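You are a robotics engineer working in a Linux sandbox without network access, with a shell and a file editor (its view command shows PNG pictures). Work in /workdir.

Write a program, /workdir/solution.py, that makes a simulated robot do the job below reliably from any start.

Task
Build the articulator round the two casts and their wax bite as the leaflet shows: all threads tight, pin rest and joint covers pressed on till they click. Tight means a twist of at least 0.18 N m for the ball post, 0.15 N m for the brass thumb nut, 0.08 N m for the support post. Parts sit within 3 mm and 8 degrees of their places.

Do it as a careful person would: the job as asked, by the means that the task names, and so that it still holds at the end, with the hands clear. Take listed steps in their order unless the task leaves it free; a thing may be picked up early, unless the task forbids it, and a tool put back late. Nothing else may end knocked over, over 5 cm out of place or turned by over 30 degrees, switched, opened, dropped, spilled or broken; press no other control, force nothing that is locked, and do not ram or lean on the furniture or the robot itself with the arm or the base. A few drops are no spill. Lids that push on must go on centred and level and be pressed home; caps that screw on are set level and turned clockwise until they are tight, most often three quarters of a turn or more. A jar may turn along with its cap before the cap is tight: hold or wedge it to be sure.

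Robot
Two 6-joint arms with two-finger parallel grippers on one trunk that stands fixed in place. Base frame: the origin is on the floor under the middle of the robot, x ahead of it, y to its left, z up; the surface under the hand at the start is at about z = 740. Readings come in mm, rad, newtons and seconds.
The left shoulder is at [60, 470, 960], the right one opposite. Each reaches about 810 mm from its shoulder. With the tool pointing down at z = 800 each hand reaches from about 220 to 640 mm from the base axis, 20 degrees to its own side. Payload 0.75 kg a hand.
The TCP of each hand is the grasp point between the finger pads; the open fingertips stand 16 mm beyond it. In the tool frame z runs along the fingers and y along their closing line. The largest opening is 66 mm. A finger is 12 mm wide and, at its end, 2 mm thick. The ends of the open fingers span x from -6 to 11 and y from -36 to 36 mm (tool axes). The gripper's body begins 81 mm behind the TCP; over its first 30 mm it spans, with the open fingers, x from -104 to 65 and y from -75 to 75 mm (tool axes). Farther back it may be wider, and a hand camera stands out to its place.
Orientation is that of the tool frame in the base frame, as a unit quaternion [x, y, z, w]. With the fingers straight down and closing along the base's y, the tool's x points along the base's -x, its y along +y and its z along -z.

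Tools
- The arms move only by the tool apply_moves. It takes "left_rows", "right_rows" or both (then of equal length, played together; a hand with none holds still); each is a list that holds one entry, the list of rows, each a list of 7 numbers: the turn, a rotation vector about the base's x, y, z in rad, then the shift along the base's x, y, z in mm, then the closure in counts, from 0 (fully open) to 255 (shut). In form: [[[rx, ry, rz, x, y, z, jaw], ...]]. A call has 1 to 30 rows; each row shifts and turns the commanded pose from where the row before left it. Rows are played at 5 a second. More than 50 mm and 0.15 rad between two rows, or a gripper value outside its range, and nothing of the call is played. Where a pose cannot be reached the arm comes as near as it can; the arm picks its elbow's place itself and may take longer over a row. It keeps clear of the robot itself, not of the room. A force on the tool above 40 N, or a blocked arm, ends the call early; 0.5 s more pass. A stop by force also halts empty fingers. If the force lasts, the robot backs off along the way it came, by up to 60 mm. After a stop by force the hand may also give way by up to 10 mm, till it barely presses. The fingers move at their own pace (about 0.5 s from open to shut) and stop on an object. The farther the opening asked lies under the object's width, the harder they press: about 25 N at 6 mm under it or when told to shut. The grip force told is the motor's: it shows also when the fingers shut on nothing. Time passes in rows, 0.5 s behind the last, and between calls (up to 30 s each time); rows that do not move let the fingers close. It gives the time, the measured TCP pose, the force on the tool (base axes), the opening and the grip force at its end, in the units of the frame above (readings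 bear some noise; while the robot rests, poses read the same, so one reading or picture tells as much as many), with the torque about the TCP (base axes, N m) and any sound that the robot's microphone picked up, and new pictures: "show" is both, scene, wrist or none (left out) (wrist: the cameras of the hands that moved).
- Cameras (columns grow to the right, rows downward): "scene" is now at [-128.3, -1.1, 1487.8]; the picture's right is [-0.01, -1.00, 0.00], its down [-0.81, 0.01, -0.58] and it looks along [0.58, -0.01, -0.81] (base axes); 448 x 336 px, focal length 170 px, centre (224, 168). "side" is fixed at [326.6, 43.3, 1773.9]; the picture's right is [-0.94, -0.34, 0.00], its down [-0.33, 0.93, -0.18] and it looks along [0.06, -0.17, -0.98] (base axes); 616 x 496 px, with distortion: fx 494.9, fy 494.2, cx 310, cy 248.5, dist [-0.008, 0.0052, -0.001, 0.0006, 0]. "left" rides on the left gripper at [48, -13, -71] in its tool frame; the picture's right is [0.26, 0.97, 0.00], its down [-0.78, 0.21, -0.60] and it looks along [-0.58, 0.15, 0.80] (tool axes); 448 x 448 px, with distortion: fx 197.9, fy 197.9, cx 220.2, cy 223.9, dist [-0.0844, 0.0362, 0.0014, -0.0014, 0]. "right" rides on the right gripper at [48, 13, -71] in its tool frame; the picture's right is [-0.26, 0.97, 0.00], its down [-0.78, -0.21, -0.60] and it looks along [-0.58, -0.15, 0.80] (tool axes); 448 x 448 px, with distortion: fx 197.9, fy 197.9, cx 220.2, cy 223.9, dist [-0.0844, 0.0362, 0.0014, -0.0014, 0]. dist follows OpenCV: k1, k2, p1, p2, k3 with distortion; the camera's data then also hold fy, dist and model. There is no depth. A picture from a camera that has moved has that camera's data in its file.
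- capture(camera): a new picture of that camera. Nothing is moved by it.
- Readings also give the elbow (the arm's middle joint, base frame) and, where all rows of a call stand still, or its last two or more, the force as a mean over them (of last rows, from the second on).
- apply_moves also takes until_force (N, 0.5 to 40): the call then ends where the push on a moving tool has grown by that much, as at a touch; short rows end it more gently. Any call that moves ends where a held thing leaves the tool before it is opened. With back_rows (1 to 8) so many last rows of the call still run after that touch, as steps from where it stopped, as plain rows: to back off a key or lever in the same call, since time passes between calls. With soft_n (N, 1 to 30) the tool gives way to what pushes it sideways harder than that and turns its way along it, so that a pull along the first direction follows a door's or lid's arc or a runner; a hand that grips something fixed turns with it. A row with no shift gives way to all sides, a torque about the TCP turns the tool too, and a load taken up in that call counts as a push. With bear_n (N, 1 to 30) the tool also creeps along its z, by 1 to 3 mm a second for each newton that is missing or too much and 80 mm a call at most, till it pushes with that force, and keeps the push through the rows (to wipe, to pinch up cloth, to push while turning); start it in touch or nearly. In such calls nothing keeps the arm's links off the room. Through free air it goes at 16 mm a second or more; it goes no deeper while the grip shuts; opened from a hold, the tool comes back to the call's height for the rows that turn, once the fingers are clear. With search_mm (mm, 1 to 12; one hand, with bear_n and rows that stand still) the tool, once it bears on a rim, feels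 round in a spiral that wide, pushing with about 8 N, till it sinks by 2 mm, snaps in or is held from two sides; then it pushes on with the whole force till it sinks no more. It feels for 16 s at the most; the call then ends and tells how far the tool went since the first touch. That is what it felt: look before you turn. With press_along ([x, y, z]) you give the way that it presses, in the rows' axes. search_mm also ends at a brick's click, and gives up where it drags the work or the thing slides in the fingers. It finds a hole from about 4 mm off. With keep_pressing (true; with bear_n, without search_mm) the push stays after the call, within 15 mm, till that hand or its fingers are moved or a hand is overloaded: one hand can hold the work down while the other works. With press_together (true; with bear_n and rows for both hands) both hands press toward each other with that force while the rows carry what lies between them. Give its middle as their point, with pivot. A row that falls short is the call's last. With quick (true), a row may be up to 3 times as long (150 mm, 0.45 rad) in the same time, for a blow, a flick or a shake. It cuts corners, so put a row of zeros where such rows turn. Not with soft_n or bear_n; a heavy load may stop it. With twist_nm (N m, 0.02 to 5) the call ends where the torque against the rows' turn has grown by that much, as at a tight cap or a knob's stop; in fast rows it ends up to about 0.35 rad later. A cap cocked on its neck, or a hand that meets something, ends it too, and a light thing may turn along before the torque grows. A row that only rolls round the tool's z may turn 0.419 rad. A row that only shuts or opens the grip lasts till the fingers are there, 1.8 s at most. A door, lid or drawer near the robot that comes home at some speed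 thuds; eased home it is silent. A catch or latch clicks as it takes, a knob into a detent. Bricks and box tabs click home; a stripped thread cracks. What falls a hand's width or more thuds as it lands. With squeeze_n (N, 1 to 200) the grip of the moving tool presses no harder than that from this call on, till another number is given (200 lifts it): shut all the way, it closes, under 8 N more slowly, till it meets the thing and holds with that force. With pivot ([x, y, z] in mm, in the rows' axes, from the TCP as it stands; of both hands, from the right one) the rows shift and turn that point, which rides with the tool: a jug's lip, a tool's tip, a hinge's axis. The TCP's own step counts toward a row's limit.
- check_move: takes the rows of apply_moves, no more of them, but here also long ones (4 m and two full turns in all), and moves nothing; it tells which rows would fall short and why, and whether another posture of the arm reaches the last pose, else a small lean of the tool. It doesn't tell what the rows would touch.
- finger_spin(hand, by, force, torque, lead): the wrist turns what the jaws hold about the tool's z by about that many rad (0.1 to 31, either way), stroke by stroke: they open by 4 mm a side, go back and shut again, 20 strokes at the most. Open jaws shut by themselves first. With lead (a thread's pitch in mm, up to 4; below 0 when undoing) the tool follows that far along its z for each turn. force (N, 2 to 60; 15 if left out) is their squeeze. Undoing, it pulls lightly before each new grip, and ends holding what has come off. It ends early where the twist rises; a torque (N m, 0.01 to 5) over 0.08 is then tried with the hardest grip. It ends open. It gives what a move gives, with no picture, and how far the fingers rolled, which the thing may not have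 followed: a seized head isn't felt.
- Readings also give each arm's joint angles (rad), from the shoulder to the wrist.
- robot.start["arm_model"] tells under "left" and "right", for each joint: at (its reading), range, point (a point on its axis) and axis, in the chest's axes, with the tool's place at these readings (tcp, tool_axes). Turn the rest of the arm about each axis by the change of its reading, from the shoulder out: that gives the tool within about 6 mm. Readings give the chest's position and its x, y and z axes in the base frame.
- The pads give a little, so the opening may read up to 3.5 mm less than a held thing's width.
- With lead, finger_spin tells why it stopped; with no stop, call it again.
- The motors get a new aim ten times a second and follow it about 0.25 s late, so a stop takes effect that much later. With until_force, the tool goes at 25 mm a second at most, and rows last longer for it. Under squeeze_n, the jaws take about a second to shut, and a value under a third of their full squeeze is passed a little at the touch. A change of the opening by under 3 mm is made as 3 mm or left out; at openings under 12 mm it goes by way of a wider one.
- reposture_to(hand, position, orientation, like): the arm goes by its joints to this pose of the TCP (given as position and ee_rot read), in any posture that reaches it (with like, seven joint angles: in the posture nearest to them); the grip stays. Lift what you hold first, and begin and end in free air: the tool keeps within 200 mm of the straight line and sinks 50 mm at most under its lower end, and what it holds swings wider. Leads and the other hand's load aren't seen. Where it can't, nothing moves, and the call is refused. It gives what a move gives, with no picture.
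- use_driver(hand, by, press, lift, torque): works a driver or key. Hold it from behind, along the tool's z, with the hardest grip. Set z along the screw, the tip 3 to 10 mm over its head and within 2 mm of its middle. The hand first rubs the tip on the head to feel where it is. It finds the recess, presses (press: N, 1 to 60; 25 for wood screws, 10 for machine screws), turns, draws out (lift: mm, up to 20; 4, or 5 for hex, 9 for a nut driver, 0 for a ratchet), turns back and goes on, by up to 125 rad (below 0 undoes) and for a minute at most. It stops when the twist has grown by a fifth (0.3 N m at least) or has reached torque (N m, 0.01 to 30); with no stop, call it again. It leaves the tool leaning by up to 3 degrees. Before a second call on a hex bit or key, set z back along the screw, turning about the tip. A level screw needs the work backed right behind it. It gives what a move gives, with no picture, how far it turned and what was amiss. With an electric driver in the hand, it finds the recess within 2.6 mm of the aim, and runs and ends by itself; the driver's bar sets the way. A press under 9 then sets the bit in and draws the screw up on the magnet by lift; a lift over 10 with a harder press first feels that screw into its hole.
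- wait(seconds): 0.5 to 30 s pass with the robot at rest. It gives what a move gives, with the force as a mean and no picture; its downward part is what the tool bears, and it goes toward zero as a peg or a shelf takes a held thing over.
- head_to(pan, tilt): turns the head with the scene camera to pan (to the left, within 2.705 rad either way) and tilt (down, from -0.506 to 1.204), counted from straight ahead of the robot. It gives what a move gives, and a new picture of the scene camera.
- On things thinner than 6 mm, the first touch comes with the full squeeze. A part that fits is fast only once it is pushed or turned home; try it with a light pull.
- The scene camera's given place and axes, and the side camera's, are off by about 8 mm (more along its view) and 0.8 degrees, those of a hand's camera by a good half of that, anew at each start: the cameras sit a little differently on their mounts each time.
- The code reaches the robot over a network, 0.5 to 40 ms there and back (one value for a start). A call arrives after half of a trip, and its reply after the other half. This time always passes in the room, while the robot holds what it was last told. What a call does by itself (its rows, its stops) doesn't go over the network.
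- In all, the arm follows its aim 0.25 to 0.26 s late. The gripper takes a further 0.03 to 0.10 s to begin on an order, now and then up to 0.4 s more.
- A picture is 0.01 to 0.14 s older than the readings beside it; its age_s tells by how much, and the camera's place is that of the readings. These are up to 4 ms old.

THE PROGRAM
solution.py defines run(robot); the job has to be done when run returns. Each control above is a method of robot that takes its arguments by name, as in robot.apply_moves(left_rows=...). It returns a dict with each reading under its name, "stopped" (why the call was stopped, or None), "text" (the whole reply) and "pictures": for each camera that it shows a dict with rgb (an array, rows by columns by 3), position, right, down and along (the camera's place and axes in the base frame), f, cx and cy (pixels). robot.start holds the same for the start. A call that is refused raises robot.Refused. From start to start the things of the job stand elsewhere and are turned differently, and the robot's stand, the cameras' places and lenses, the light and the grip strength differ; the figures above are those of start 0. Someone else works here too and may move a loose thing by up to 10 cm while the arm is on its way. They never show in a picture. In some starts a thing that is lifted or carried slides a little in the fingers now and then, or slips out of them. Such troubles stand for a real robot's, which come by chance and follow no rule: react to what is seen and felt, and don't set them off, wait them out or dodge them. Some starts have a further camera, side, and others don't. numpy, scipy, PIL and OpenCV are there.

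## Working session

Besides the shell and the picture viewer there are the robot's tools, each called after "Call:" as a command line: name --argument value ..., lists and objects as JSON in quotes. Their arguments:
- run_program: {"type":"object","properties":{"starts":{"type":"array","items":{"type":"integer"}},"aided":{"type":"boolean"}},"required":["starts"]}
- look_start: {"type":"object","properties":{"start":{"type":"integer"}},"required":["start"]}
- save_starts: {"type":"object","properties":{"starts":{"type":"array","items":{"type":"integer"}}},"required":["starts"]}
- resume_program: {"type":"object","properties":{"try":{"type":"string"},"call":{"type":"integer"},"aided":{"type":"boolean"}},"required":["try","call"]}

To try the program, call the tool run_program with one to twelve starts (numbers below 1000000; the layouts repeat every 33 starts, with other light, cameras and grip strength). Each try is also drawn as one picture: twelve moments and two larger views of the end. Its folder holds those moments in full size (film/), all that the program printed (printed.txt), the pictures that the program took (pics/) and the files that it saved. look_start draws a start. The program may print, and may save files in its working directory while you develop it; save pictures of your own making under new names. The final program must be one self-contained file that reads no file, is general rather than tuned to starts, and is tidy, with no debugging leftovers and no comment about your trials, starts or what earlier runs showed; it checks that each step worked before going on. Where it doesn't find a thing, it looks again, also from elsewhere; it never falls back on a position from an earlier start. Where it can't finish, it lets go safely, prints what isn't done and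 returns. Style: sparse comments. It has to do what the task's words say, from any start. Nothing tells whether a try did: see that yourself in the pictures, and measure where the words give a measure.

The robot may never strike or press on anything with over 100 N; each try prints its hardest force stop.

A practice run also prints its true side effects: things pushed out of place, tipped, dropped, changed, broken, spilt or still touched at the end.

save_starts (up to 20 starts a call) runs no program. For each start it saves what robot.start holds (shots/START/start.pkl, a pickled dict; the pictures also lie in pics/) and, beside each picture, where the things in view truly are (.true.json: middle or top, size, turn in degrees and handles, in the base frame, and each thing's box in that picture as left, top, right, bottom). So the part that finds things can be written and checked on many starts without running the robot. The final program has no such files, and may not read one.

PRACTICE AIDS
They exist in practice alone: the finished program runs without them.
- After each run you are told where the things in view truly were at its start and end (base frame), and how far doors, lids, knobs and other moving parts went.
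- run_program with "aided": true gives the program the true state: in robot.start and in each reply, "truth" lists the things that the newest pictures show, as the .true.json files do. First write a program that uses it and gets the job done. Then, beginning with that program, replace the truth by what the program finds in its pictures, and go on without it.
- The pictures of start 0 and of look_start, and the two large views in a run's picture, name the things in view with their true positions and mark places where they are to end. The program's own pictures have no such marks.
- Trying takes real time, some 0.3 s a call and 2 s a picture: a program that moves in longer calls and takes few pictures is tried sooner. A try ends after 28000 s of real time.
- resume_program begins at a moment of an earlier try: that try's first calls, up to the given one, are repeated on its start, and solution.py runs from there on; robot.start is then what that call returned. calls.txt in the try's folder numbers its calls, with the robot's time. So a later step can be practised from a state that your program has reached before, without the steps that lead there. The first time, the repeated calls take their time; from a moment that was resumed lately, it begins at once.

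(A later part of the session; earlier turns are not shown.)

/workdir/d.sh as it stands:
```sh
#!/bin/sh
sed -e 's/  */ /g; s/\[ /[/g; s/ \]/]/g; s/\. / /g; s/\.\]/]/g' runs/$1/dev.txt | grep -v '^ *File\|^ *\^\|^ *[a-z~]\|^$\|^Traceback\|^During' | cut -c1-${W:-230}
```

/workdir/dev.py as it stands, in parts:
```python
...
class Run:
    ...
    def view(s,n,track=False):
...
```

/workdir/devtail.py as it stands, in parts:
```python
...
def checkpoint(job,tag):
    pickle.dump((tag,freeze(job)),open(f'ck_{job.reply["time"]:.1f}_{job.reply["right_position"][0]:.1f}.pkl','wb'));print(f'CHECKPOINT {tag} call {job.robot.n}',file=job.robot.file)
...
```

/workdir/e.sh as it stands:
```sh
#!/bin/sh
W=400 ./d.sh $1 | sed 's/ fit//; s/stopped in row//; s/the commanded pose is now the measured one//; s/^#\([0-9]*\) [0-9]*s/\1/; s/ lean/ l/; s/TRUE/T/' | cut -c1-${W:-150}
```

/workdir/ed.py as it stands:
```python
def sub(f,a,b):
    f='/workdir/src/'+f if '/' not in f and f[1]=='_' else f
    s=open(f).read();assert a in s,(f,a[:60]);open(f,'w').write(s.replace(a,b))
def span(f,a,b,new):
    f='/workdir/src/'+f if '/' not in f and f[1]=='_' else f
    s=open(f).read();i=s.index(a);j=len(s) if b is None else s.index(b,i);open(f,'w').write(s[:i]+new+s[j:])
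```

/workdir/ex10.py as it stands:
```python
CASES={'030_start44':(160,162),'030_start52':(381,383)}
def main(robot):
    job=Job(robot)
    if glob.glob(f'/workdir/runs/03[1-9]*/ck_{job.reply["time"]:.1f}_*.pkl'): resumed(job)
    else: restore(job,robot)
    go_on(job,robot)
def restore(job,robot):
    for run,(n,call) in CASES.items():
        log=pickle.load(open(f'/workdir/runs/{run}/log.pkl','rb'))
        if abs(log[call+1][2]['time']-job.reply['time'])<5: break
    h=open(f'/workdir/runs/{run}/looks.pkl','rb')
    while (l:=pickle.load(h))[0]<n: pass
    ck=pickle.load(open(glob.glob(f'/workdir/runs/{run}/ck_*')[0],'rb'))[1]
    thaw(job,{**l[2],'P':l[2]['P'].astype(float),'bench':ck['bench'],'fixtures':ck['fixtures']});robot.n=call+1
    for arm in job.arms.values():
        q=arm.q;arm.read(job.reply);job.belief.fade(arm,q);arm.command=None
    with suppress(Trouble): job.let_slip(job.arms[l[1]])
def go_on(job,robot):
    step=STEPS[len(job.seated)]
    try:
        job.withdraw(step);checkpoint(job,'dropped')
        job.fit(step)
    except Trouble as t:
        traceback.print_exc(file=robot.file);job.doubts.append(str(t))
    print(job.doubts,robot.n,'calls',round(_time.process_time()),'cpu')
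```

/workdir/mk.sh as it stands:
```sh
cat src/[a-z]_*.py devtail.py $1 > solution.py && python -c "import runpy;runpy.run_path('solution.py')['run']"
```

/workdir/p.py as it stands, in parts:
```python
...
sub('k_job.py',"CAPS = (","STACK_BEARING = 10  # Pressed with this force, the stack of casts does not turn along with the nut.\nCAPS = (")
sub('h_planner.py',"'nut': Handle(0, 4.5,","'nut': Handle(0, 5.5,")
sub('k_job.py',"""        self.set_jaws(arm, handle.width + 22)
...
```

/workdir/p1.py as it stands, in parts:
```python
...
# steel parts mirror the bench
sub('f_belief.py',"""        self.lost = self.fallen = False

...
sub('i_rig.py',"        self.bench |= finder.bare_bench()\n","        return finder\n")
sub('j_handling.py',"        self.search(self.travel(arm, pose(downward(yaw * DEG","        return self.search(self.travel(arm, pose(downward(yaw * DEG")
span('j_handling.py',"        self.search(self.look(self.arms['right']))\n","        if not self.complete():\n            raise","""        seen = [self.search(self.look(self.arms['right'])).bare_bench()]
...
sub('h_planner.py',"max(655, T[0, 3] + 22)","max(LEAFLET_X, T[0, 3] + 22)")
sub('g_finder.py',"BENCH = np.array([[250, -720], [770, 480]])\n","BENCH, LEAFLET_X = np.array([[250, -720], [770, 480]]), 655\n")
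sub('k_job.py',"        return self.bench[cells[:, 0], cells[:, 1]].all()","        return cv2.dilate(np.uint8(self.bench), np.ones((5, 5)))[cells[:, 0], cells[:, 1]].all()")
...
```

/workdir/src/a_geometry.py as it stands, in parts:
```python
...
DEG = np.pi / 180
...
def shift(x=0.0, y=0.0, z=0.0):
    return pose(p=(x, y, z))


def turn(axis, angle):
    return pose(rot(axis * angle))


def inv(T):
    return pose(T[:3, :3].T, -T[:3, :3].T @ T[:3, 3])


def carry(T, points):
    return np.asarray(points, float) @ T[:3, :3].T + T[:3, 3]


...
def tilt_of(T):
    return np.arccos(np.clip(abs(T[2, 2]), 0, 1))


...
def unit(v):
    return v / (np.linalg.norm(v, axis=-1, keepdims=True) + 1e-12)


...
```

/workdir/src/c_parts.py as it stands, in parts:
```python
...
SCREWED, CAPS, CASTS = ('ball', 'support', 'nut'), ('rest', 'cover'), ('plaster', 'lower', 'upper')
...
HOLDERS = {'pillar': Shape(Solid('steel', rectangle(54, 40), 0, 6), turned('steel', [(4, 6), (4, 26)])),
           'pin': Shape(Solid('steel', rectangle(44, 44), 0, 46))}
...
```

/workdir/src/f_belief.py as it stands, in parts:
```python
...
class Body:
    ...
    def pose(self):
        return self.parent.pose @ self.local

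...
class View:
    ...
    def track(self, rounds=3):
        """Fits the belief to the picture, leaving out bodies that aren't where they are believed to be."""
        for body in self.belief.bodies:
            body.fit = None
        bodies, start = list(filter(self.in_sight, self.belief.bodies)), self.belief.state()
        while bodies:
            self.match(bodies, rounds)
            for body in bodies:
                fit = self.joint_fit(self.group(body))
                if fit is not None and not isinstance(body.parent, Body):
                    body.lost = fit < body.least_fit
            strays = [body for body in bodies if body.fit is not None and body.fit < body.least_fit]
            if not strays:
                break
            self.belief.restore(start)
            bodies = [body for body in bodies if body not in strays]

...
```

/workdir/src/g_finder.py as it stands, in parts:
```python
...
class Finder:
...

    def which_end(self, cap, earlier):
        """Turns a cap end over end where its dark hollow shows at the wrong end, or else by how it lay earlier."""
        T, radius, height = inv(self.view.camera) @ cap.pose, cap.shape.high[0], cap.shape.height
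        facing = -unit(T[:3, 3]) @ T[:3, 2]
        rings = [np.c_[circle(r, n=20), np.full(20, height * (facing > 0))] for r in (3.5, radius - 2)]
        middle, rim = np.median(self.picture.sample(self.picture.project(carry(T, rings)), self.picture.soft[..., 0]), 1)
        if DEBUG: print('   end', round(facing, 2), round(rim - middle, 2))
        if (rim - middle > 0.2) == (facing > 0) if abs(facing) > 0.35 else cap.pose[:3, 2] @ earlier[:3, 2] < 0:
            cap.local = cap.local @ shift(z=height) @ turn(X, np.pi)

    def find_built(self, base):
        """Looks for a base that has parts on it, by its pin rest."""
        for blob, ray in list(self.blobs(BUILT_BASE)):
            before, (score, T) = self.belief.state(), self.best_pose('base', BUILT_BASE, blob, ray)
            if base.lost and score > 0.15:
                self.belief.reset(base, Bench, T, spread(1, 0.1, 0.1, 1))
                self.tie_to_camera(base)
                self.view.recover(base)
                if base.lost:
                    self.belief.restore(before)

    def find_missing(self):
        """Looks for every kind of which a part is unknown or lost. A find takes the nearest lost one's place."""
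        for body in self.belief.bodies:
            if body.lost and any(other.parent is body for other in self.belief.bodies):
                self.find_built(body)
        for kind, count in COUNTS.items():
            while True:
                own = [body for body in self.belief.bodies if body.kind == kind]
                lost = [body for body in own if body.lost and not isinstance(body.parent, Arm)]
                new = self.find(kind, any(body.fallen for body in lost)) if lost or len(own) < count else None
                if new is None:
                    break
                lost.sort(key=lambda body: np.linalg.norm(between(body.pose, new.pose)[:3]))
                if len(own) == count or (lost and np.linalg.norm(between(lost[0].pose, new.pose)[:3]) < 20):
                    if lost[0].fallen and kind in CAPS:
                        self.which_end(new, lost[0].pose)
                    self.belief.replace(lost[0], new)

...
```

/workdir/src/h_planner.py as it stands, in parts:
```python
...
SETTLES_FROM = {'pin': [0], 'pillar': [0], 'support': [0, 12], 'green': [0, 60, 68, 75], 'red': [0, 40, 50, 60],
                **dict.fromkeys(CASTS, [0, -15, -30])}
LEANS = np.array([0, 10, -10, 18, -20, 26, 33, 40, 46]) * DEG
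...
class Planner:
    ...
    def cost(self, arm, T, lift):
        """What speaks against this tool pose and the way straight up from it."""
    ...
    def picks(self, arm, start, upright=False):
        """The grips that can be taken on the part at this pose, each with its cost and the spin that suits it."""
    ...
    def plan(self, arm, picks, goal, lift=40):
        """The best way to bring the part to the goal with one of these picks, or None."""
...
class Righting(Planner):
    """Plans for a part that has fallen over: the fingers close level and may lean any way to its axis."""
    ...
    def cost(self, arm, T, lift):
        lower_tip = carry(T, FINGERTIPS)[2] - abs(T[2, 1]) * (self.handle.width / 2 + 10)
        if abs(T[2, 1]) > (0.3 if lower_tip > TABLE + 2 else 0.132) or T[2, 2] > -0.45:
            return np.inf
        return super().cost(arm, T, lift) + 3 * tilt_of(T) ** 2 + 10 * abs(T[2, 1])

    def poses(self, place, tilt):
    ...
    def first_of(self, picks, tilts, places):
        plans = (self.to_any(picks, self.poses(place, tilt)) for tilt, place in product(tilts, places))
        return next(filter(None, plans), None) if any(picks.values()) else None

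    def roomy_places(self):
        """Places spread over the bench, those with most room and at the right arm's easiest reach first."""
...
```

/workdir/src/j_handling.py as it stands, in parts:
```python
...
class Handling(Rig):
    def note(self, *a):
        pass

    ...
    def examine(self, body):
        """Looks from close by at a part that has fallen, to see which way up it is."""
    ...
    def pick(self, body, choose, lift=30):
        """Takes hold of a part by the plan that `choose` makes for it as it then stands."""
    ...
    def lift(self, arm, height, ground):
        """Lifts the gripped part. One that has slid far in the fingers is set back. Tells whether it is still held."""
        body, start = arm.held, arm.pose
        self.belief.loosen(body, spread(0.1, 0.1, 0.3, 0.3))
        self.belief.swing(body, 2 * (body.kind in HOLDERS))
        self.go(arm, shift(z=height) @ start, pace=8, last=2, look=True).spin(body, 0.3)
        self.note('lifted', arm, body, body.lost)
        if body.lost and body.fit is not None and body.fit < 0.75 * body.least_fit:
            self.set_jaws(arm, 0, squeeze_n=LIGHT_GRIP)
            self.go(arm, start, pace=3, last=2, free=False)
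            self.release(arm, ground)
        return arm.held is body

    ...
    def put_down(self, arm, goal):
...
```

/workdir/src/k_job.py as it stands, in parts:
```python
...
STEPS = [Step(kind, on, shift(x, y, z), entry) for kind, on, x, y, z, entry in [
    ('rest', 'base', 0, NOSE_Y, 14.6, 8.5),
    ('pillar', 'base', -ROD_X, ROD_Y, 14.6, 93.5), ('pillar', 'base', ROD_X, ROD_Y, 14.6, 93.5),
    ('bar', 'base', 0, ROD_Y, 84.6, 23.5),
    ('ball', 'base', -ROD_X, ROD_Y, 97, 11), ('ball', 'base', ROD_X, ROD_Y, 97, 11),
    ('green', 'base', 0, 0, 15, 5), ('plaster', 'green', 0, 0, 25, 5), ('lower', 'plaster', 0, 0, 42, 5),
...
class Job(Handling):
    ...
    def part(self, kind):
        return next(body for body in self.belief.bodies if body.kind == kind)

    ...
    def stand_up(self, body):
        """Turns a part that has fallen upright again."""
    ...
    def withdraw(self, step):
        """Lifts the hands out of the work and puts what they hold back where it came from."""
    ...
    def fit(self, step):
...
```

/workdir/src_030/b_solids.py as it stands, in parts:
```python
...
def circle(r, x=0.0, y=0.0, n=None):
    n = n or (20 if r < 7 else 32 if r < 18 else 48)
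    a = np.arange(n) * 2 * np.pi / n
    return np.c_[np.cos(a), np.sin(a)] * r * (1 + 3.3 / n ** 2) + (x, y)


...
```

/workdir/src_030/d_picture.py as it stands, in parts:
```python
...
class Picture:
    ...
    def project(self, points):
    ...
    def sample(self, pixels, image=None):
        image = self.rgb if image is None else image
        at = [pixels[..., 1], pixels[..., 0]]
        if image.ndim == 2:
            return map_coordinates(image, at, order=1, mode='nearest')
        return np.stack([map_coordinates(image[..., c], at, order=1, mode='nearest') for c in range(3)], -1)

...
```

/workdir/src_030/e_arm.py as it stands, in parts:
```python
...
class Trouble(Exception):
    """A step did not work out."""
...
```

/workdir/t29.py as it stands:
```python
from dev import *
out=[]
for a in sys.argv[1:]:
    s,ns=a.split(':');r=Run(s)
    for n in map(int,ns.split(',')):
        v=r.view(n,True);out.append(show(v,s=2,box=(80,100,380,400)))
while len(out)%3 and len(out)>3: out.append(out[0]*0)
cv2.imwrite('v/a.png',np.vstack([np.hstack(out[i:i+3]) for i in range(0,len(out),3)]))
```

Call:
resume_program --try "030_start52" --call 384 --aided true

```text
start 52: the program ran to its end; ended at 1462 s after 144 calls; force stops 0; side effects: none; picture: runs/033_start52/film.png
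truly, at the start (base frame, mm): articulator base middle [530.0, -160.0, 794.0], turned -95.0 degrees; pillar middle [528.0, 185.0, 781.0], turned -90.0 degrees; pillar middle [476.0, 185.0, 781.0], turned -90.0 degrees; cross bar middle [351.0, 61.0, 746.0], turned -84.0 degrees; green mounting plate middle [343.0, -413.0, 747.0], turned -77.0 degrees; plaster block middle [579.0, -308.0, 751.0], turned -78.0 degrees; lower cast middle [457.0, -411.0, 752.0], turned -91.0 degrees; wax bite middle [364.0, -317.0, 745.0], turned -108.0 degrees; upper cast middle [498.0, -336.0, 754.0], turned -88.0 degrees; plaster block middle [490.0, -547.0, 751.0], turned -78.0 degrees; red mounting plate middle [581.0, -446.0, 756.0], turned -78.0 degrees; upper arm middle [512.0, 35.0, 751.0], turned -68.0 degrees; guide pin middle [579.0, 186.0, 812.0], turned -90.0 degrees; ball post middle [332.0, -106.0, 758.0], turned -80.0 degrees; ball post middle [346.0, -155.0, 758.0], turned -84.0 degrees; pin rest middle [390.0, -236.0, 748.0], turned -81.0 degrees
truly, at the end (base frame, mm): articulator base middle [365.0, -106.0, 794.0], turned -135.0 degrees; pillar middle [372.0, -192.0, 790.0], turned -102.0 degrees; pillar middle [451.0, -114.0, 790.0], turned -165.0 degrees; cross bar middle [412.0, -153.0, 831.0], turned -135.0 degrees; green mounting plate middle [366.0, -107.0, 762.0], turned -136.0 degrees; plaster block middle [579.0, -308.0, 751.0], turned -78.0 degrees; lower cast middle [457.0, -411.0, 752.0], turned -91.0 degrees; wax bite middle [364.0, -317.0, 745.0], turned -108.0 degrees; upper cast middle [498.0, -336.0, 754.0], turned -88.0 degrees; plaster block middle [495.0, -588.0, 766.0], turned 0.0 degrees; red mounting plate middle [581.0, -446.0,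 756.0], turned -78.0 degrees; upper arm middle [512.0, 35.0, 751.0], turned -68.0 degrees; guide pin middle [579.0, 186.0, 812.0], turned -90.0 degrees; ball post middle [373.0, -192.0, 855.0], turned -127.0 degrees; ball post middle [451.0, -115.0, 855.0], turned -102.0 degrees; pin rest middle [322.0, -63.0, 763.0], turned -144.0 degrees
['the plaster could not be gripped'] 528 calls 48 cpu
```

```bash
cd /workdir; W=150 ./e.sh 033_start52 | grep -v " aim " | head -24; python - <<'E'
from dev import *
r=Run('033_start52');print([(l[0]) for l in r.L][:40])
E
```

```text
CHECKPOINT dropped call 387
391 examined plaster 1.0 W[564.6 -522 763] y-133.9 t11.7 T[567.3 -518.6 741] y-121 t167 r w65.8 l2 F[2 -0 2] 168.29 False
393 hover plaster 1.0 W[564.7 -522.1 762.6] y-125.2 t11.8 T[567.3 -518.6 741] y-121 t167 r w65.8 l15 F[3 -0 3]
396 shut plaster 1.0 W[564.5 -522.7 763] y-117.6 t12.1 T[567.3 -519.6 741] y-121 t167 r w57.5 l15 F[9 -1 10]
397 lifted plaster 0.97 W[563.5 -522.4 806.7] y-112.9 t12.2 T[566.3 -519.6 784] y-121 t168 r w57.5 l15 F[-0 -0 -5] False
402 down plaster 0.62 W[491.9 -592.5 770.2] y-0.6 t76.5 T[495 -579.8 756] y0 t103 r w57.5 l49 F[-8 4 6]
404 left plaster 0.73 W[491.7 -595.4 768.3] y-1.7 t71.1 T[495 -588.8 755] y0 t90 r w66.0 l49 F[7 -4 -4]
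407 examined plaster 0.9 W[491.9 -603.1 765.6] y-1.5 t89.7 T[495 -588.8 755] y0 t90 r w66.0 l1 F[2 -1 3] 89.7 False
410 hover plaster 0.29 W[491.9 -603.1 765.6] y-1.5 t89.7 T[495 -588.8 755] y0 t90 r w66.0 l50 F[-6 -1 3]
414 hover plaster 0.27 W[491.8 -603.1 765.3] y-1.3 t89.8 T[495 -588.8 755] y0 t90 r w66.0 l51 F[-5 0 3]
418 hover plaster 0.26 W[491.8 -603.1 765.1] y-1.1 t89.9 T[495 -588.8 755] y0 t90 r w66.0 l51 F[-5 -0 3]
422 hover plaster 0.28 W[491.8 -603.2 765] y-1.0 t89.9 T[495 -588.8 755] y0 t90 r w66.0 l51 F[-6 -1 2]
426 hover plaster 0.28 W[491.9 -603.3 764.8] y-0.9 t89.9 T[495 -588.8 755] y0 t90 r w66.0 l51 F[-7 -2 4]
426 TROUBLE plaster 0.28 W[491.9 -603.3 764.8] y-0.9 t89.9 T[495 -588.8 755] y0 t90 the plaster could not be gripped
432 examined plaster 0.91 W[490.9 -603 766.3] y-3.7 t89.8 T[495 -588.8 755] y0 t90 r w66.0 l0 F[1 -1 3] 89.78 False
435 hover plaster 0.28 W[490.9 -603 766.3] y-3.7 t89.8 T[495 -588.8 755] y0 t90 r w66.0 l51 F[-6 -0 2]
439 hover plaster 0.25 W[491.3 -603.1 765.5] y-2.7 t89.8 T[495 -588.8 755] y0 t90 r w66.0 l51 F[-5 -1 2]
443 hover plaster 0.26 W[491.5 -603.2 765.2] y-2.2 t89.8 T[495 -588.8 755] y0 t90 r w66.0 l51 F[-6 -0 4]
447 hover plaster 0.25 W[491.6 -603.3 764.9] y-1.9 t89.8 T[495 -588.8 755] y0 t90 r w66.0 l51 F[-7 -1 4]
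451 hover plaster 0.3 W[491.6 -603.3 764.8] y-1.6 t89.8 T[495 -588.8 755] y0 t90 r w66.0 l51 F[-6 -0 2]
451 TROUBLE plaster 0.3 W[491.6 -603.3 764.8] y-1.6 t89.8 T[495 -588.8 755] y0 t90 the plaster could not be gripped
457 examined plaster 0.91 W[491.2 -603.1 766] y-2.1 t89.7 T[495 -588.8 755] y0 t90 r w66.0 l0 F[2 0 3] 89.75 False
460 hover plaster 0.28 W[491.2 -603.1 766] y-2.1 t89.7 T[495 -588.8 755] y0 t90 r w66.0 l51 F[-5 -0 3]
464 hover plaster 0.29 W[491.5 -603.2 765.4] y-1.5 t89.8 T[495 -588.8 755] y0 t90 r w66.0 l51 F[-5 -1 2]
[389, 391, 393, 394, 395, 396, 397, 400, 404, 407, 410, 412, 414, 416, 418, 420, 422, 424, 426, 430, 432, 435, 437, 439, 441, 443, 445, 447, 449, 451, 455, 457, 460, 462, 464, 466, 468, 470, 472, 474]
```

```bash
cd /workdir && python t29.py 033_start52:391,400,404,407,410,412
```

```text
(no output)
```

View /workdir/v/a.png

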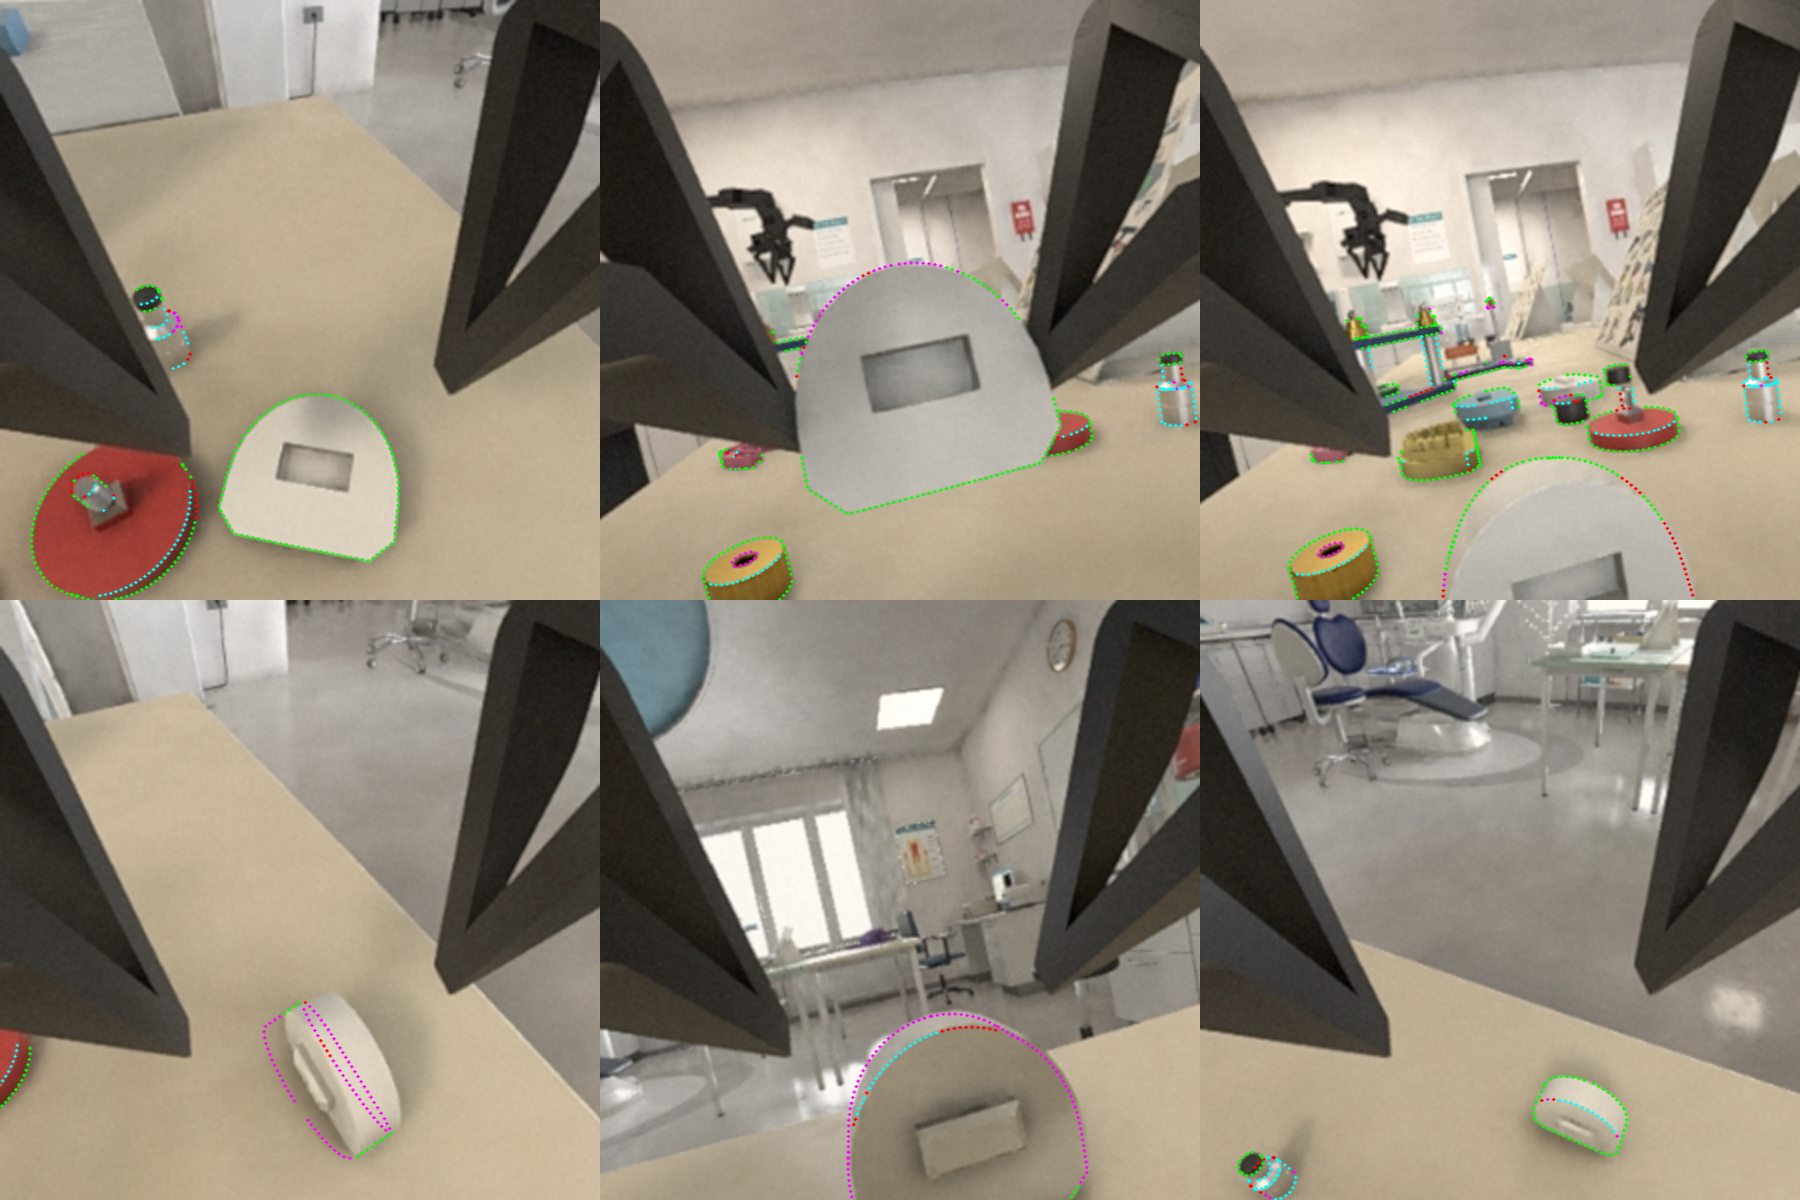

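```bash
cd /workdir && cat > /tmp/e5.py <<'E'
from ed import sub, span
sub('f_belief.py',"body.lost = fit < body.least_fit\n","body.lost = fit < (0.2 if body.fallen and not body.lost else body.least_fit)\n")
sub('h_planner.py',"dict.fromkeys(CASTS, [0, -15, -30])","dict.fromkeys(CASTS, [-25])")
sub('h_planner.py',"        return super().cost(arm, T, lift) + 3 * tilt_of(T) ** 2 + 10 * abs(T[2, 1])\n","""        looking_up = max((T @ arm.mount)[2, 2] + 0.5, 0)
        return super().cost(arm, T, lift) + 3 * tilt_of(T) ** 2 + 10 * abs(T[2, 1]) + 4 * looking_up
""")
E
python /tmp/e5.py; cat >> ex10.py <<'E'
def go_on(job,robot):
    step=STEPS[len(job.seated)];res=[]
    try:
        job.withdraw(step);checkpoint(job,'dropped')
        job.fit(step);checkpoint(job,'fitted')
    except Trouble as t:
        traceback.print_exc(file=robot.file);job.doubts.append(str(t))
    for kind,tilts in (('lower',[(-85,-80),(-160,-150)]),('upper',[(-85,-75),(-150,-135)]),('red',[(95,90,85)])):
        body=job.part(kind);n=robot.n
        try:
            for tilt in tilts:
                def choose():
                    R=Righting(job.belief,body);return R.first_of({a:R.picks(a,body.pose) for a in job.belief.arms},tilt,R.roomy_places())
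                body.fallen=True;plan=job.pick(body,choose,lift=45)
                if not plan: raise Trouble('no plan')
                job.put_down(plan.arm,plan.way[-1]);job.examine(body)
            checkpoint(job,'flipped');n=robot.n
            job.stand_up(body);job.note('STOOD',None,body);res.append((kind,robot.n-n))
        except Trouble as t:
            traceback.print_exc(file=robot.file);res.append((kind,str(t)))
            with suppress(Trouble): job.withdraw(STEPS[0])
    print(job.doubts,res,robot.n,'calls',round(_time.process_time()),'cpu')
E
sh mk.sh ex10.py
```

```text
(no output)
```

Call:
resume_program --try "030_start52" --call 384 --aided true

```text
start 52: the program ran to its end; ended at 1691 s after 291 calls; force stops 0; side effects: none; picture: runs/034_start52/film.png
truly, at the start (base frame, mm): articulator base middle [530.0, -160.0, 794.0], turned -95.0 degrees; pillar middle [528.0, 185.0, 781.0], turned -90.0 degrees; pillar middle [476.0, 185.0, 781.0], turned -90.0 degrees; cross bar middle [351.0, 61.0, 746.0], turned -84.0 degrees; green mounting plate middle [343.0, -413.0, 747.0], turned -77.0 degrees; plaster block middle [579.0, -308.0, 751.0], turned -78.0 degrees; lower cast middle [457.0, -411.0, 752.0], turned -91.0 degrees; wax bite middle [364.0, -317.0, 745.0], turned -108.0 degrees; upper cast middle [498.0, -336.0, 754.0], turned -88.0 degrees; plaster block middle [490.0, -547.0, 751.0], turned -78.0 degrees; red mounting plate middle [581.0, -446.0, 756.0], turned -78.0 degrees; upper arm middle [512.0, 35.0, 751.0], turned -68.0 degrees; guide pin middle [579.0, 186.0, 812.0], turned -90.0 degrees; ball post middle [332.0, -106.0, 758.0], turned -80.0 degrees; ball post middle [346.0, -155.0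, 758.0], turned -84.0 degrees; pin rest middle [390.0, -236.0, 748.0], turned -81.0 degrees
truly, at the end (base frame, mm): articulator base middle [365.0, -106.0, 794.0], turned -135.0 degrees; pillar middle [372.0, -192.0, 790.0], turned -102.0 degrees; pillar middle [451.0, -114.0, 790.0], turned -165.0 degrees; cross bar middle [412.0, -153.0, 831.0], turned -135.0 degrees; green mounting plate middle [366.0, -107.0, 762.0], turned -136.0 degrees; plaster block middle [579.0, -308.0, 751.0], turned -78.0 degrees; lower cast middle [457.0, -411.0, 752.0], turned -91.0 degrees; wax bite middle [364.0, -317.0, 745.0], turned -108.0 degrees; upper cast middle [498.0, -336.0, 754.0], turned -88.0 degrees; plaster block middle [513.0, -580.0, 766.0], turned 5.0 degrees; red mounting plate middle [581.0, -446.0, 756.0], turned -78.0 degrees; upper arm middle [512.0, 35.0, 751.0], turned -68.0 degrees; guide pin middle [579.0, 186.0, 812.0], turned -90.0 degrees; ball post middle [373.0, -192.0, 855.0], turned -127.0 degrees; ball post middle [451.0, -115.0, 855.0], turned -102.0 degrees; pin rest middle [322.0, -63.0, 763.0], turned -144.0 degrees
['the plaster could not be gripped'] [('lower', 'no plan'), ('upper', 'no plan'), ('red', 'no plan')] 675 calls 44 cpu
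```

```bash
cd /workdir; W=140 ./e.sh 034_start52 | grep -v " aim \| over \| in \| shut \| lifted " | head -60
```

```text
CHECKPOINT dropped call 387
391 examined plaster 1.0 W[564.7 -522 762.9] y-134.8 t11.7 T[567.3 -518.6 741] y-121 t167 r w65.8 l2 F[2 -0 2] 168.34 False
394 hover plaster 0.95 W[564.5 -522 762.5] y-119.3 t12.2 T[567.3 -518.6 741] y-121 t167 r w65.8 l22 F[-5 0 2]
403 down plaster 0.99 W[490.1 -591.2 769.3] y-0.3 t76.9 T[494 -578.8 756] y0 t103 r w57.5 l44 F[-7 4 4]
405 left plaster 0.38 W[490 -591.3 769.4] y-0.3 t76.9 T[494 -586.8 755] y1 t90 r w66.0 l44 F[8 -4 -4]
407 examined plaster 0.74 W[491.1 -583.8 765.3] y-177.2 t89.8 T[494 -586.8 755] y1 t90 r w66.0 l0 F[3 -0 3] 90.24 False
409 hover plaster 0.96 W[490.5 -583.3 766.3] y-177.0 t89.9 T[494 -586.8 755] y1 t90 r w66.0 l42 F[-0 -0 2]
419 down plaster 0.43 W[487.5 -575.3 751] y-149.8 t24.9 T[492.4 -574.7 745] y30 t155 r w57.5 l23 F[-2 0 7]
421 left plaster 0.8 W[488.2 -575.4 747.2] y-151.0 t14.3 T[493.4 -575.7 741] y30 t167 r w66.0 l23 F[-2 -1 -5]
423 examined plaster 0.77 W[487.6 -577 760.6] y68.7 t10.2 T[493.4 -575.7 741] y30 t167 r w66.0 l0 F[-8 2 1] 169.79 False
425 hover plaster 0.71 W[488.3 -577.1 759.9] y59.4 t9.4 T[493.4 -575.7 741] y30 t167 r w66.0 l40 F[-2 -1 2]
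436 down plaster 0.44 W[490.5 -590.7 770.5] y-1.0 t77.0 T[494 -578.8 757] y3 t83 r w57.5 l47 F[-8 5 7]
438 left plaster 0.28 W[490.6 -590.9 770.5] y-0.9 t77.0 T[494 -576.8 755] y2 t90 r w66.0 l46 F[8 -5 -4]
441 examined plaster 0.87 W[491.6 -591.2 765.8] y-1.6 t89.9 T[494 -576.8 755] y2 t90 r w66.0 l0 F[-0 -1 3] 89.88 False
443 hover plaster 0.75 W[491.7 -591.1 766.5] y1.4 t89.7 T[494 -576.8 755] y2 t90 r w66.0 l24 F[1 1 2]
453 hover plaster 0.75 W[493.1 -589.9 766.8] y2.7 t89.8 T[496 -575.8 755] y3 t90 r w66.0 l24 F[-7 -1 2]
463 hover plaster 0.74 W[494.4 -589.9 767] y3.2 t89.7 T[497.1 -576.8 755] y4 t90 r w66.0 l24 F[-6 0 3]
473 hover plaster 0.75 W[494.3 -589.4 767.1] y2.9 t89.7 T[497 -575.8 755] y3 t90 r w66.0 l25 F[1 1 2]
483 hover plaster 0.78 W[495.3 -590.3 767.3] y3.6 t89.7 T[498.1 -576.8 755] y4 t90 r w66.0 l24 F[-3 1 3]
492 TROUBLE plaster 0.78 W[498.1 -590.3 767] y3.6 t89.8 T[501.1 -576.8 755] y4 t90 the plaster could not be gripped
496 examined plaster 0.93 W[497.6 -590.9 766.4] y1.4 t89.8 T[501.1 -576.8 755] y4 t90 r w66.0 l0 F[-2 1 2] 89.82 False
499 hover plaster 0.77 W[497.8 -590.9 766.5] y3.0 t89.8 T[501.1 -576.8 755] y4 t90 r w66.0 l24 F[2 0 3]
509 hover plaster 0.75 W[499.6 -590.2 766.8] y3.6 t89.9 T[502.1 -576.8 755] y4 t90 r w66.0 l24 F[2 0 3]
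 #513 apply_moves {'show': 'wrist'} STOP  6 (right hand): the held thing left the tool;  []
514 TROUBLE plaster 0.37 W[499.4 -588.6 740] y3.6 t0.0 T[503.1 -576.8 755] y8 t90 the plaster slipped out
523 examined plaster 0.87 W[507.1 -590.3 765.8] y3.5 t89.9 T[509.1 -576.8 755] y7 t90 r w66.0 l0 F[2 -0 3] 89.91 False
526 hover plaster 0.73 W[507.4 -590.3 766] y5.6 t89.9 T[509.1 -576.8 755] y7 t90 r w66.0 l24 F[2 -1 2]
536 hover plaster 0.75 W[508.9 -589.4 766.6] y6.5 t89.8 T[511.1 -575.8 755] y7 t90 r w66.0 l24 F[-7 0 3]
547 hover plaster 0.71 W[509.9 -587.5 766.6] y7.8 t89.9 T[512.1 -573.8 755] y8 t90 r w66.0 l24 F[2 0 3]
557 hover plaster 0.69 W[511 -587.8 767] y7.9 t89.9 T[513.1 -574.8 755] y8 t90 r w66.0 l24 F[2 0 3]
567 hover plaster 0.73 W[509.3 -590.2 767] y7.3 t89.8 T[511.1 -576.8 755] y8 t90 r w66.0 l24 F[2 1 3]
575 TROUBLE plaster 0.76 W[508.6 -590.1 766.9] y7.0 t89.8 T[510.1 -576.8 755] y7 t90 the plaster could not be gripped
579 examined plaster 0.93 W[508.4 -590.5 766.5] y6.0 t89.9 T[510.1 -576.8 755] y7 t90 r w66.0 l0 F[2 -0 3] 89.88 False
582 hover plaster 0.75 W[508.4 -590.5 766.5] y6.4 t89.9 T[510.1 -576.8 755] y7 t90 r w66.0 l24 F[2 0 2]
592 hover plaster 0.69 W[506.8 -590.7 766.6] y6.8 t89.8 T[509.1 -576.8 755] y7 t90 r w66.0 l24 F[1 0 2]
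602 hover plaster 0.7 W[506.8 -589.9 766.7] y7.4 t89.8 T[509.1 -575.8 755] y8 t90 r w66.0 l24 F[-6 -0 2]
 #606 apply_moves {'show': 'wrist'} STOP  6 (right hand): the held thing left the tool;  []
607 TROUBLE plaster 0.34 W[507.2 -589.6 740] y7.2 t0.0 T[510.1 -579.8 755] y6 t90 the plaster slipped out
616 examined plaster 0.97 W[507.9 -593.3 766] y2.9 t90.0 T[510.1 -579.8 755] y6 t90 r w65.8 l0 F[2 0 3] 90.02 False
619 hover plaster 0.68 W[508.2 -593.3 766] y4.3 t89.9 T[510.1 -579.8 755] y6 t90 r w65.8 l24 F[2 -1 3]
629 hover plaster 0.69 W[509.1 -593.2 766.5] y4.9 t90.0 T[512.1 -579.8 755] y6 t90 r w66.0 l24 F[-6 1 3]
639 hover plaster 0.73 W[510.1 -593.9 766.8] y4.9 t89.8 T[513.1 -579.8 755] y5 t90 r w66.0 l24 F[-6 0 2]
649 hover plaster 0.71 W[509.3 -593.6 766.8] y5.0 t89.9 T[512.1 -579.8 755] y6 t90 r w66.0 l24 F[-7 0 2]
659 hover plaster 0.73 W[509.9 -593.3 766.6] y5.1 t89.8 T[512.1 -579.8 755] y6 t90 r w66.0 l24 F[3 0 3]
667 TROUBLE plaster 0.75 W[510.8 -594.3 766.9] y4.8 t89.9 T[513.1 -580.8 755] y5 t90 the plaster could not be gripped
<run_path>.Trouble: the plaster could not be gripped
<run_path>.Trouble: no plan
<run_path>.Trouble: no plan
<run_path>.Trouble: no plan
```

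```bash
cd /workdir && W=190 ./e.sh 034_start52 | awk '$1>=443 && $1<=462 || $1>=409 && $1<=416' | cut -c1-190; python t29.py 034_start52:444,445,447
```

```text
409 hover plaster 0.96 W[490.5 -583.3 766.3] y-177.0 t89.9 T[494 -586.8 755] y1 t90 r w66.0 l42 F[-0 -0 2]
411 aim plaster 0.99 W[490.6 -583.3 766.5] y-177.5 t90.0 T[494 -586.8 755] y1 t90 r w66.0 l42 F[-8 4 3] [-1.9 1.1 -0.7 -0 0 0]
412 aim plaster 0.99 W[490.7 -583.3 766.5] y-177.7 t89.9 T[494 -586.8 755] y1 t90 r w66.0 l42 F[9 -5 -5] [0.3 1.4 0.8 0 0 0]
413 aim plaster 0.98 W[490.8 -583.4 766.5] y-178.0 t89.9 T[494 -586.8 755] y1 t90 r w66.0 l42 F[-2 1 -4] [0.5 0.8 -0.3 0 0 0]
414 shut plaster 0.99 W[491.5 -583.1 766.5] y-178.1 t90.0 T[495 -585.8 755] y1 t90 r w57.5 l42 F[2 -1 -0]
415 lifted plaster 1.0 W[490.5 -582.7 810.3] y-178.3 t89.9 T[494 -585.8 799] y1 t90 r w57.5 l42 F[7 -5 -6] False
443 hover plaster 0.75 W[491.7 -591.1 766.5] y1.4 t89.7 T[494 -576.8 755] y2 t90 r w66.0 l24 F[1 1 2]
445 aim plaster 0.34 W[491.7 -591.1 766.6] y1.4 t89.7 T[494 -576.8 755] y2 t90 r w66.0 l24 F[-6 0 2] [0.9 -0.3 0.1 0 -0 0]
446 shut plaster 0.34 W[491.7 -591.1 766.6] y1.4 t89.7 T[495 -576.8 755] y3 t90 r w57.5 l24 F[-8 0 3]
447 lifted plaster 0.2 W[489.7 -590.1 809.5] y1.6 t89.4 T[493 -575.8 798] y3 t90 r w57.5 l24 F[-1 -1 -5] True
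453 hover plaster 0.75 W[493.1 -589.9 766.8] y2.7 t89.8 T[496 -575.8 755] y3 t90 r w66.0 l24 F[-7 -1 2]
455 aim plaster 0.34 W[493.2 -589.8 767.1] y2.7 t89.8 T[496 -575.8 755] y3 t90 r w66.0 l24 F[-0 0 3] [-0.7 0.2 -0.1 -0 0 0]
456 shut plaster 0.33 W[493.2 -589.8 767.1] y2.7 t89.8 T[497 -575.8 755] y3 t90 r w57.5 l24 F[-2 1 3]
457 lifted plaster 0.2 W[492.3 -589.5 810.7] y2.7 t89.8 T[496 -575.8 799] y3 t90 r w57.5 l24 F[-1 0 -5] True
```

View /workdir/v/a.png

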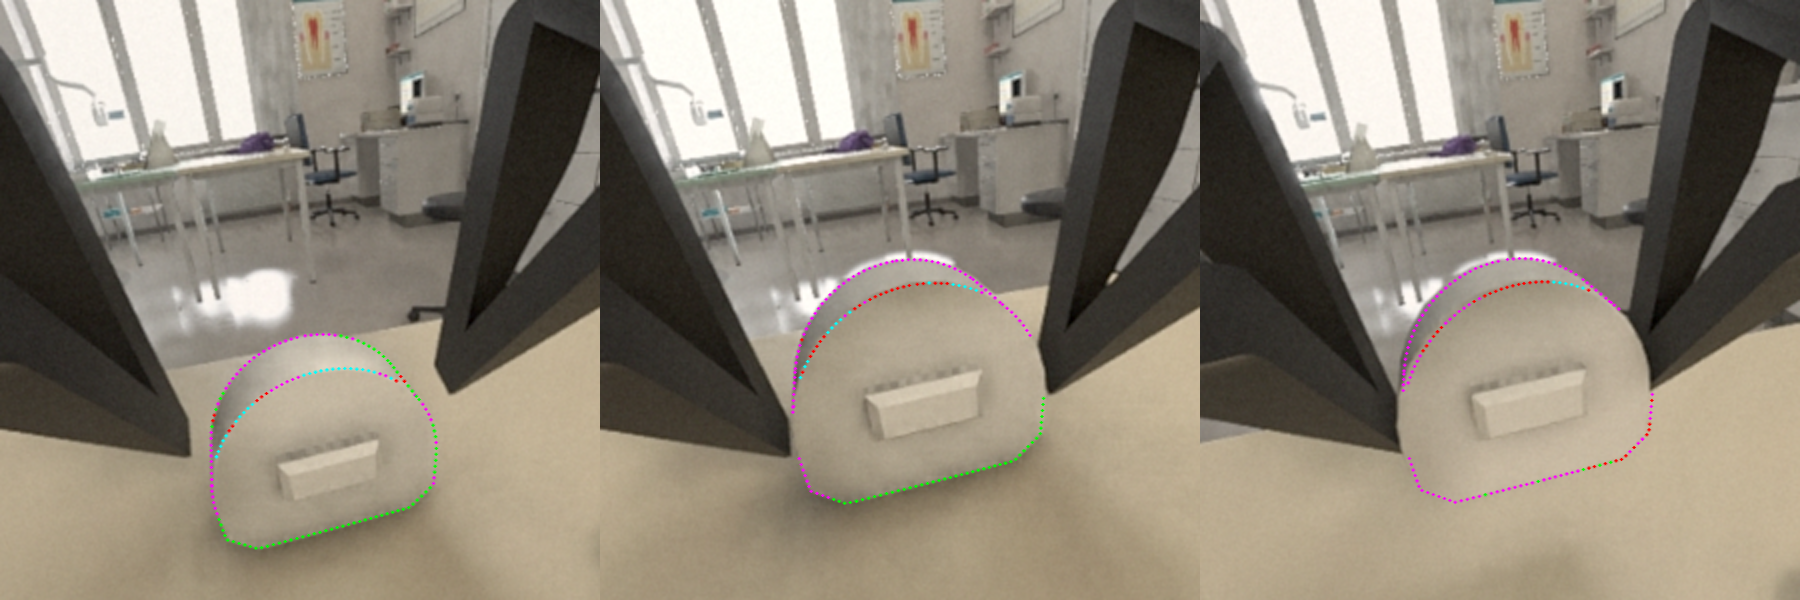

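```bash
cd /workdir && cat > /tmp/e6.py <<'E'
from ed import sub, span
sub('j_handling.py',"if body.lost and body.fit is not None and body.fit < 0.75 * body.least_fit:","if body.lost and body.kind in HOLDERS and not body.fallen:")
sub('j_handling.py',"One that has slid far in the fingers is set back. Tells whether it is still held.","One that has slid too far to clear its holder is set back. Tells whether it is held.")
sub('g_finder.py',"""                    if lost[0].fallen and kind in CAPS:
                        self.which_end(new, lost[0].pose)
""","""                    if lost[0].fallen and kind in (*CAPS, 'plaster') and self.reversed(new, lost[0].pose):
                        new.local = new.local @ shift(z=17) @ turn(Y, np.pi)
""")
span('g_finder.py',"    def which_end","    def find_built",'''    def reversed(self, body, earlier):
        """Whether a part with like ends lies the other way round: by a cap's dark hollow, or by how it lay earlier."""
        T, radius, height = inv(self.view.camera) @ body.pose, body.shape.high[0], body.shape.height
        facing = -unit(T[:3, 3]) @ T[:3, 2]
        if body.kind not in CAPS or abs(facing) < 0.35:
            return (body.kind in CAPS or abs(body.pose[2, 2]) < 0.5) and body.pose[:3, 2] @ earlier[:3, 2] < 0
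        rings = [np.c_[circle(r, n=20), np.full(20, height * (facing > 0))] for r in (3.5, radius - 2)]
        middle, rim = np.median(self.picture.sample(self.picture.project(carry(T, rings)), self.picture.soft[..., 0]), 1)
        return (rim - middle > 0.2) == (facing > 0)

''')
sub('g_finder.py',"self.reversed(","self.wrong_way(")
sub('g_finder.py',"def reversed(","def wrong_way(")
E
python /tmp/e6.py; cat > t38.py <<'E'
from dev import *
r=Run('034_start52');v=r.view(667,True);j=v.job
for k in ('lower','upper','red'):
    b=j.part(k);R=Righting(j.belief,b);t0=time.time();P={a:R.picks(a,b.pose) for a in j.belief.arms}
    print(k,[[round(np.arctan2(*(sp@g)[1:3,2]*(1,-1))/DEG) for c,g,sp in P[a]] for a in P],len(R.roomy_places()),round(time.time()-t0))
E
python t38.py
```

```text
lower [[], [-21, -18, -15, -12, -9, -6, -3, 0, 3, 6, 9, 12, 15]] 24 0
upper [[], [-33, -30, -27, -24, -21, -18, -15, -12, -9, -6, -3, 0, 3, 6, 9, 12, 15, 18, 21, 24, 21, 18, 15, 12]] 24 0
red [[], [-3, 0, 3, 6, 9, 12, 15, 18, 21, 24]] 24 0
```

```bash
cd /workdir && sed -i "s/('lower',\[(-85,-80),(-160,-150)\]),('upper',\[(-85,-75),(-150,-135)\]),('red',\[(95,90,85)\])/('lower',[(0,),(-88,-80),(-160,-150)]),('upper',[(0,),(-88,-75),(-150,-135)]),('red',[(0,),(95,90,85)])/" ex10.py && sh mk.sh ex10.py
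```

```text
(no output)
```

Call:
resume_program --try "030_start52" --call 384 --aided true

```text
start 52: the program ran to its end; ended at 1414 s after 164 calls; force stops 0; side effects: none; picture: runs/035_start52/film.png
truly, at the start (base frame, mm): articulator base middle [530.0, -160.0, 794.0], turned -95.0 degrees; pillar middle [528.0, 185.0, 781.0], turned -90.0 degrees; pillar middle [476.0, 185.0, 781.0], turned -90.0 degrees; cross bar middle [351.0, 61.0, 746.0], turned -84.0 degrees; green mounting plate middle [343.0, -413.0, 747.0], turned -77.0 degrees; plaster block middle [579.0, -308.0, 751.0], turned -78.0 degrees; lower cast middle [457.0, -411.0, 752.0], turned -91.0 degrees; wax bite middle [364.0, -317.0, 745.0], turned -108.0 degrees; upper cast middle [498.0, -336.0, 754.0], turned -88.0 degrees; plaster block middle [490.0, -547.0, 751.0], turned -78.0 degrees; red mounting plate middle [581.0, -446.0, 756.0], turned -78.0 degrees; upper arm middle [512.0, 35.0, 751.0], turned -68.0 degrees; guide pin middle [579.0, 186.0, 812.0], turned -90.0 degrees; ball post middle [332.0, -106.0, 758.0], turned -80.0 degrees; ball post middle [346.0, -155.0, 758.0], turned -84.0 degrees; pin rest middle [390.0, -236.0, 748.0], turned -81.0 degrees
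truly, at the end (base frame, mm): articulator base middle [365.0, -106.0, 794.0], turned -135.0 degrees; pillar middle [372.0, -192.0, 790.0], turned -102.0 degrees; pillar middle [451.0, -114.0, 790.0], turned -165.0 degrees; cross bar middle [412.0, -153.0, 831.0], turned -135.0 degrees; green mounting plate middle [366.0, -108.0, 762.0], turned -135.0 degrees; plaster block middle [579.0, -308.0, 751.0], turned -78.0 degrees; lower cast middle [473.0, -437.0, 752.0], turned -90.0 degrees; wax bite middle [364.0, -317.0, 745.0], turned -108.0 degrees; upper cast middle [472.0, -338.0, 754.0], turned -90.0 degrees; plaster block middle [366.0, -108.0, 776.0], turned -135.0 degrees; red mounting plate middle [493.0, -578.0, 756.0], turned -175.0 degrees; upper arm middle [512.0, 35.0, 751.0], turned -68.0 degrees; guide pin middle [579.0, 186.0, 812.0], turned -90.0 degrees; ball post middle [373.0, -192.0, 855.0], turned -127.0 degrees; ball post middle [451.0, -115.0, 855.0], turned -102.0 degrees; pin rest middle [322.0, -63.0, 763.0], turned -144.0 degrees
[] [('lower', 'no plan'), ('upper', 'no plan'), ('red', 31)] 548 calls 29 cpu
```

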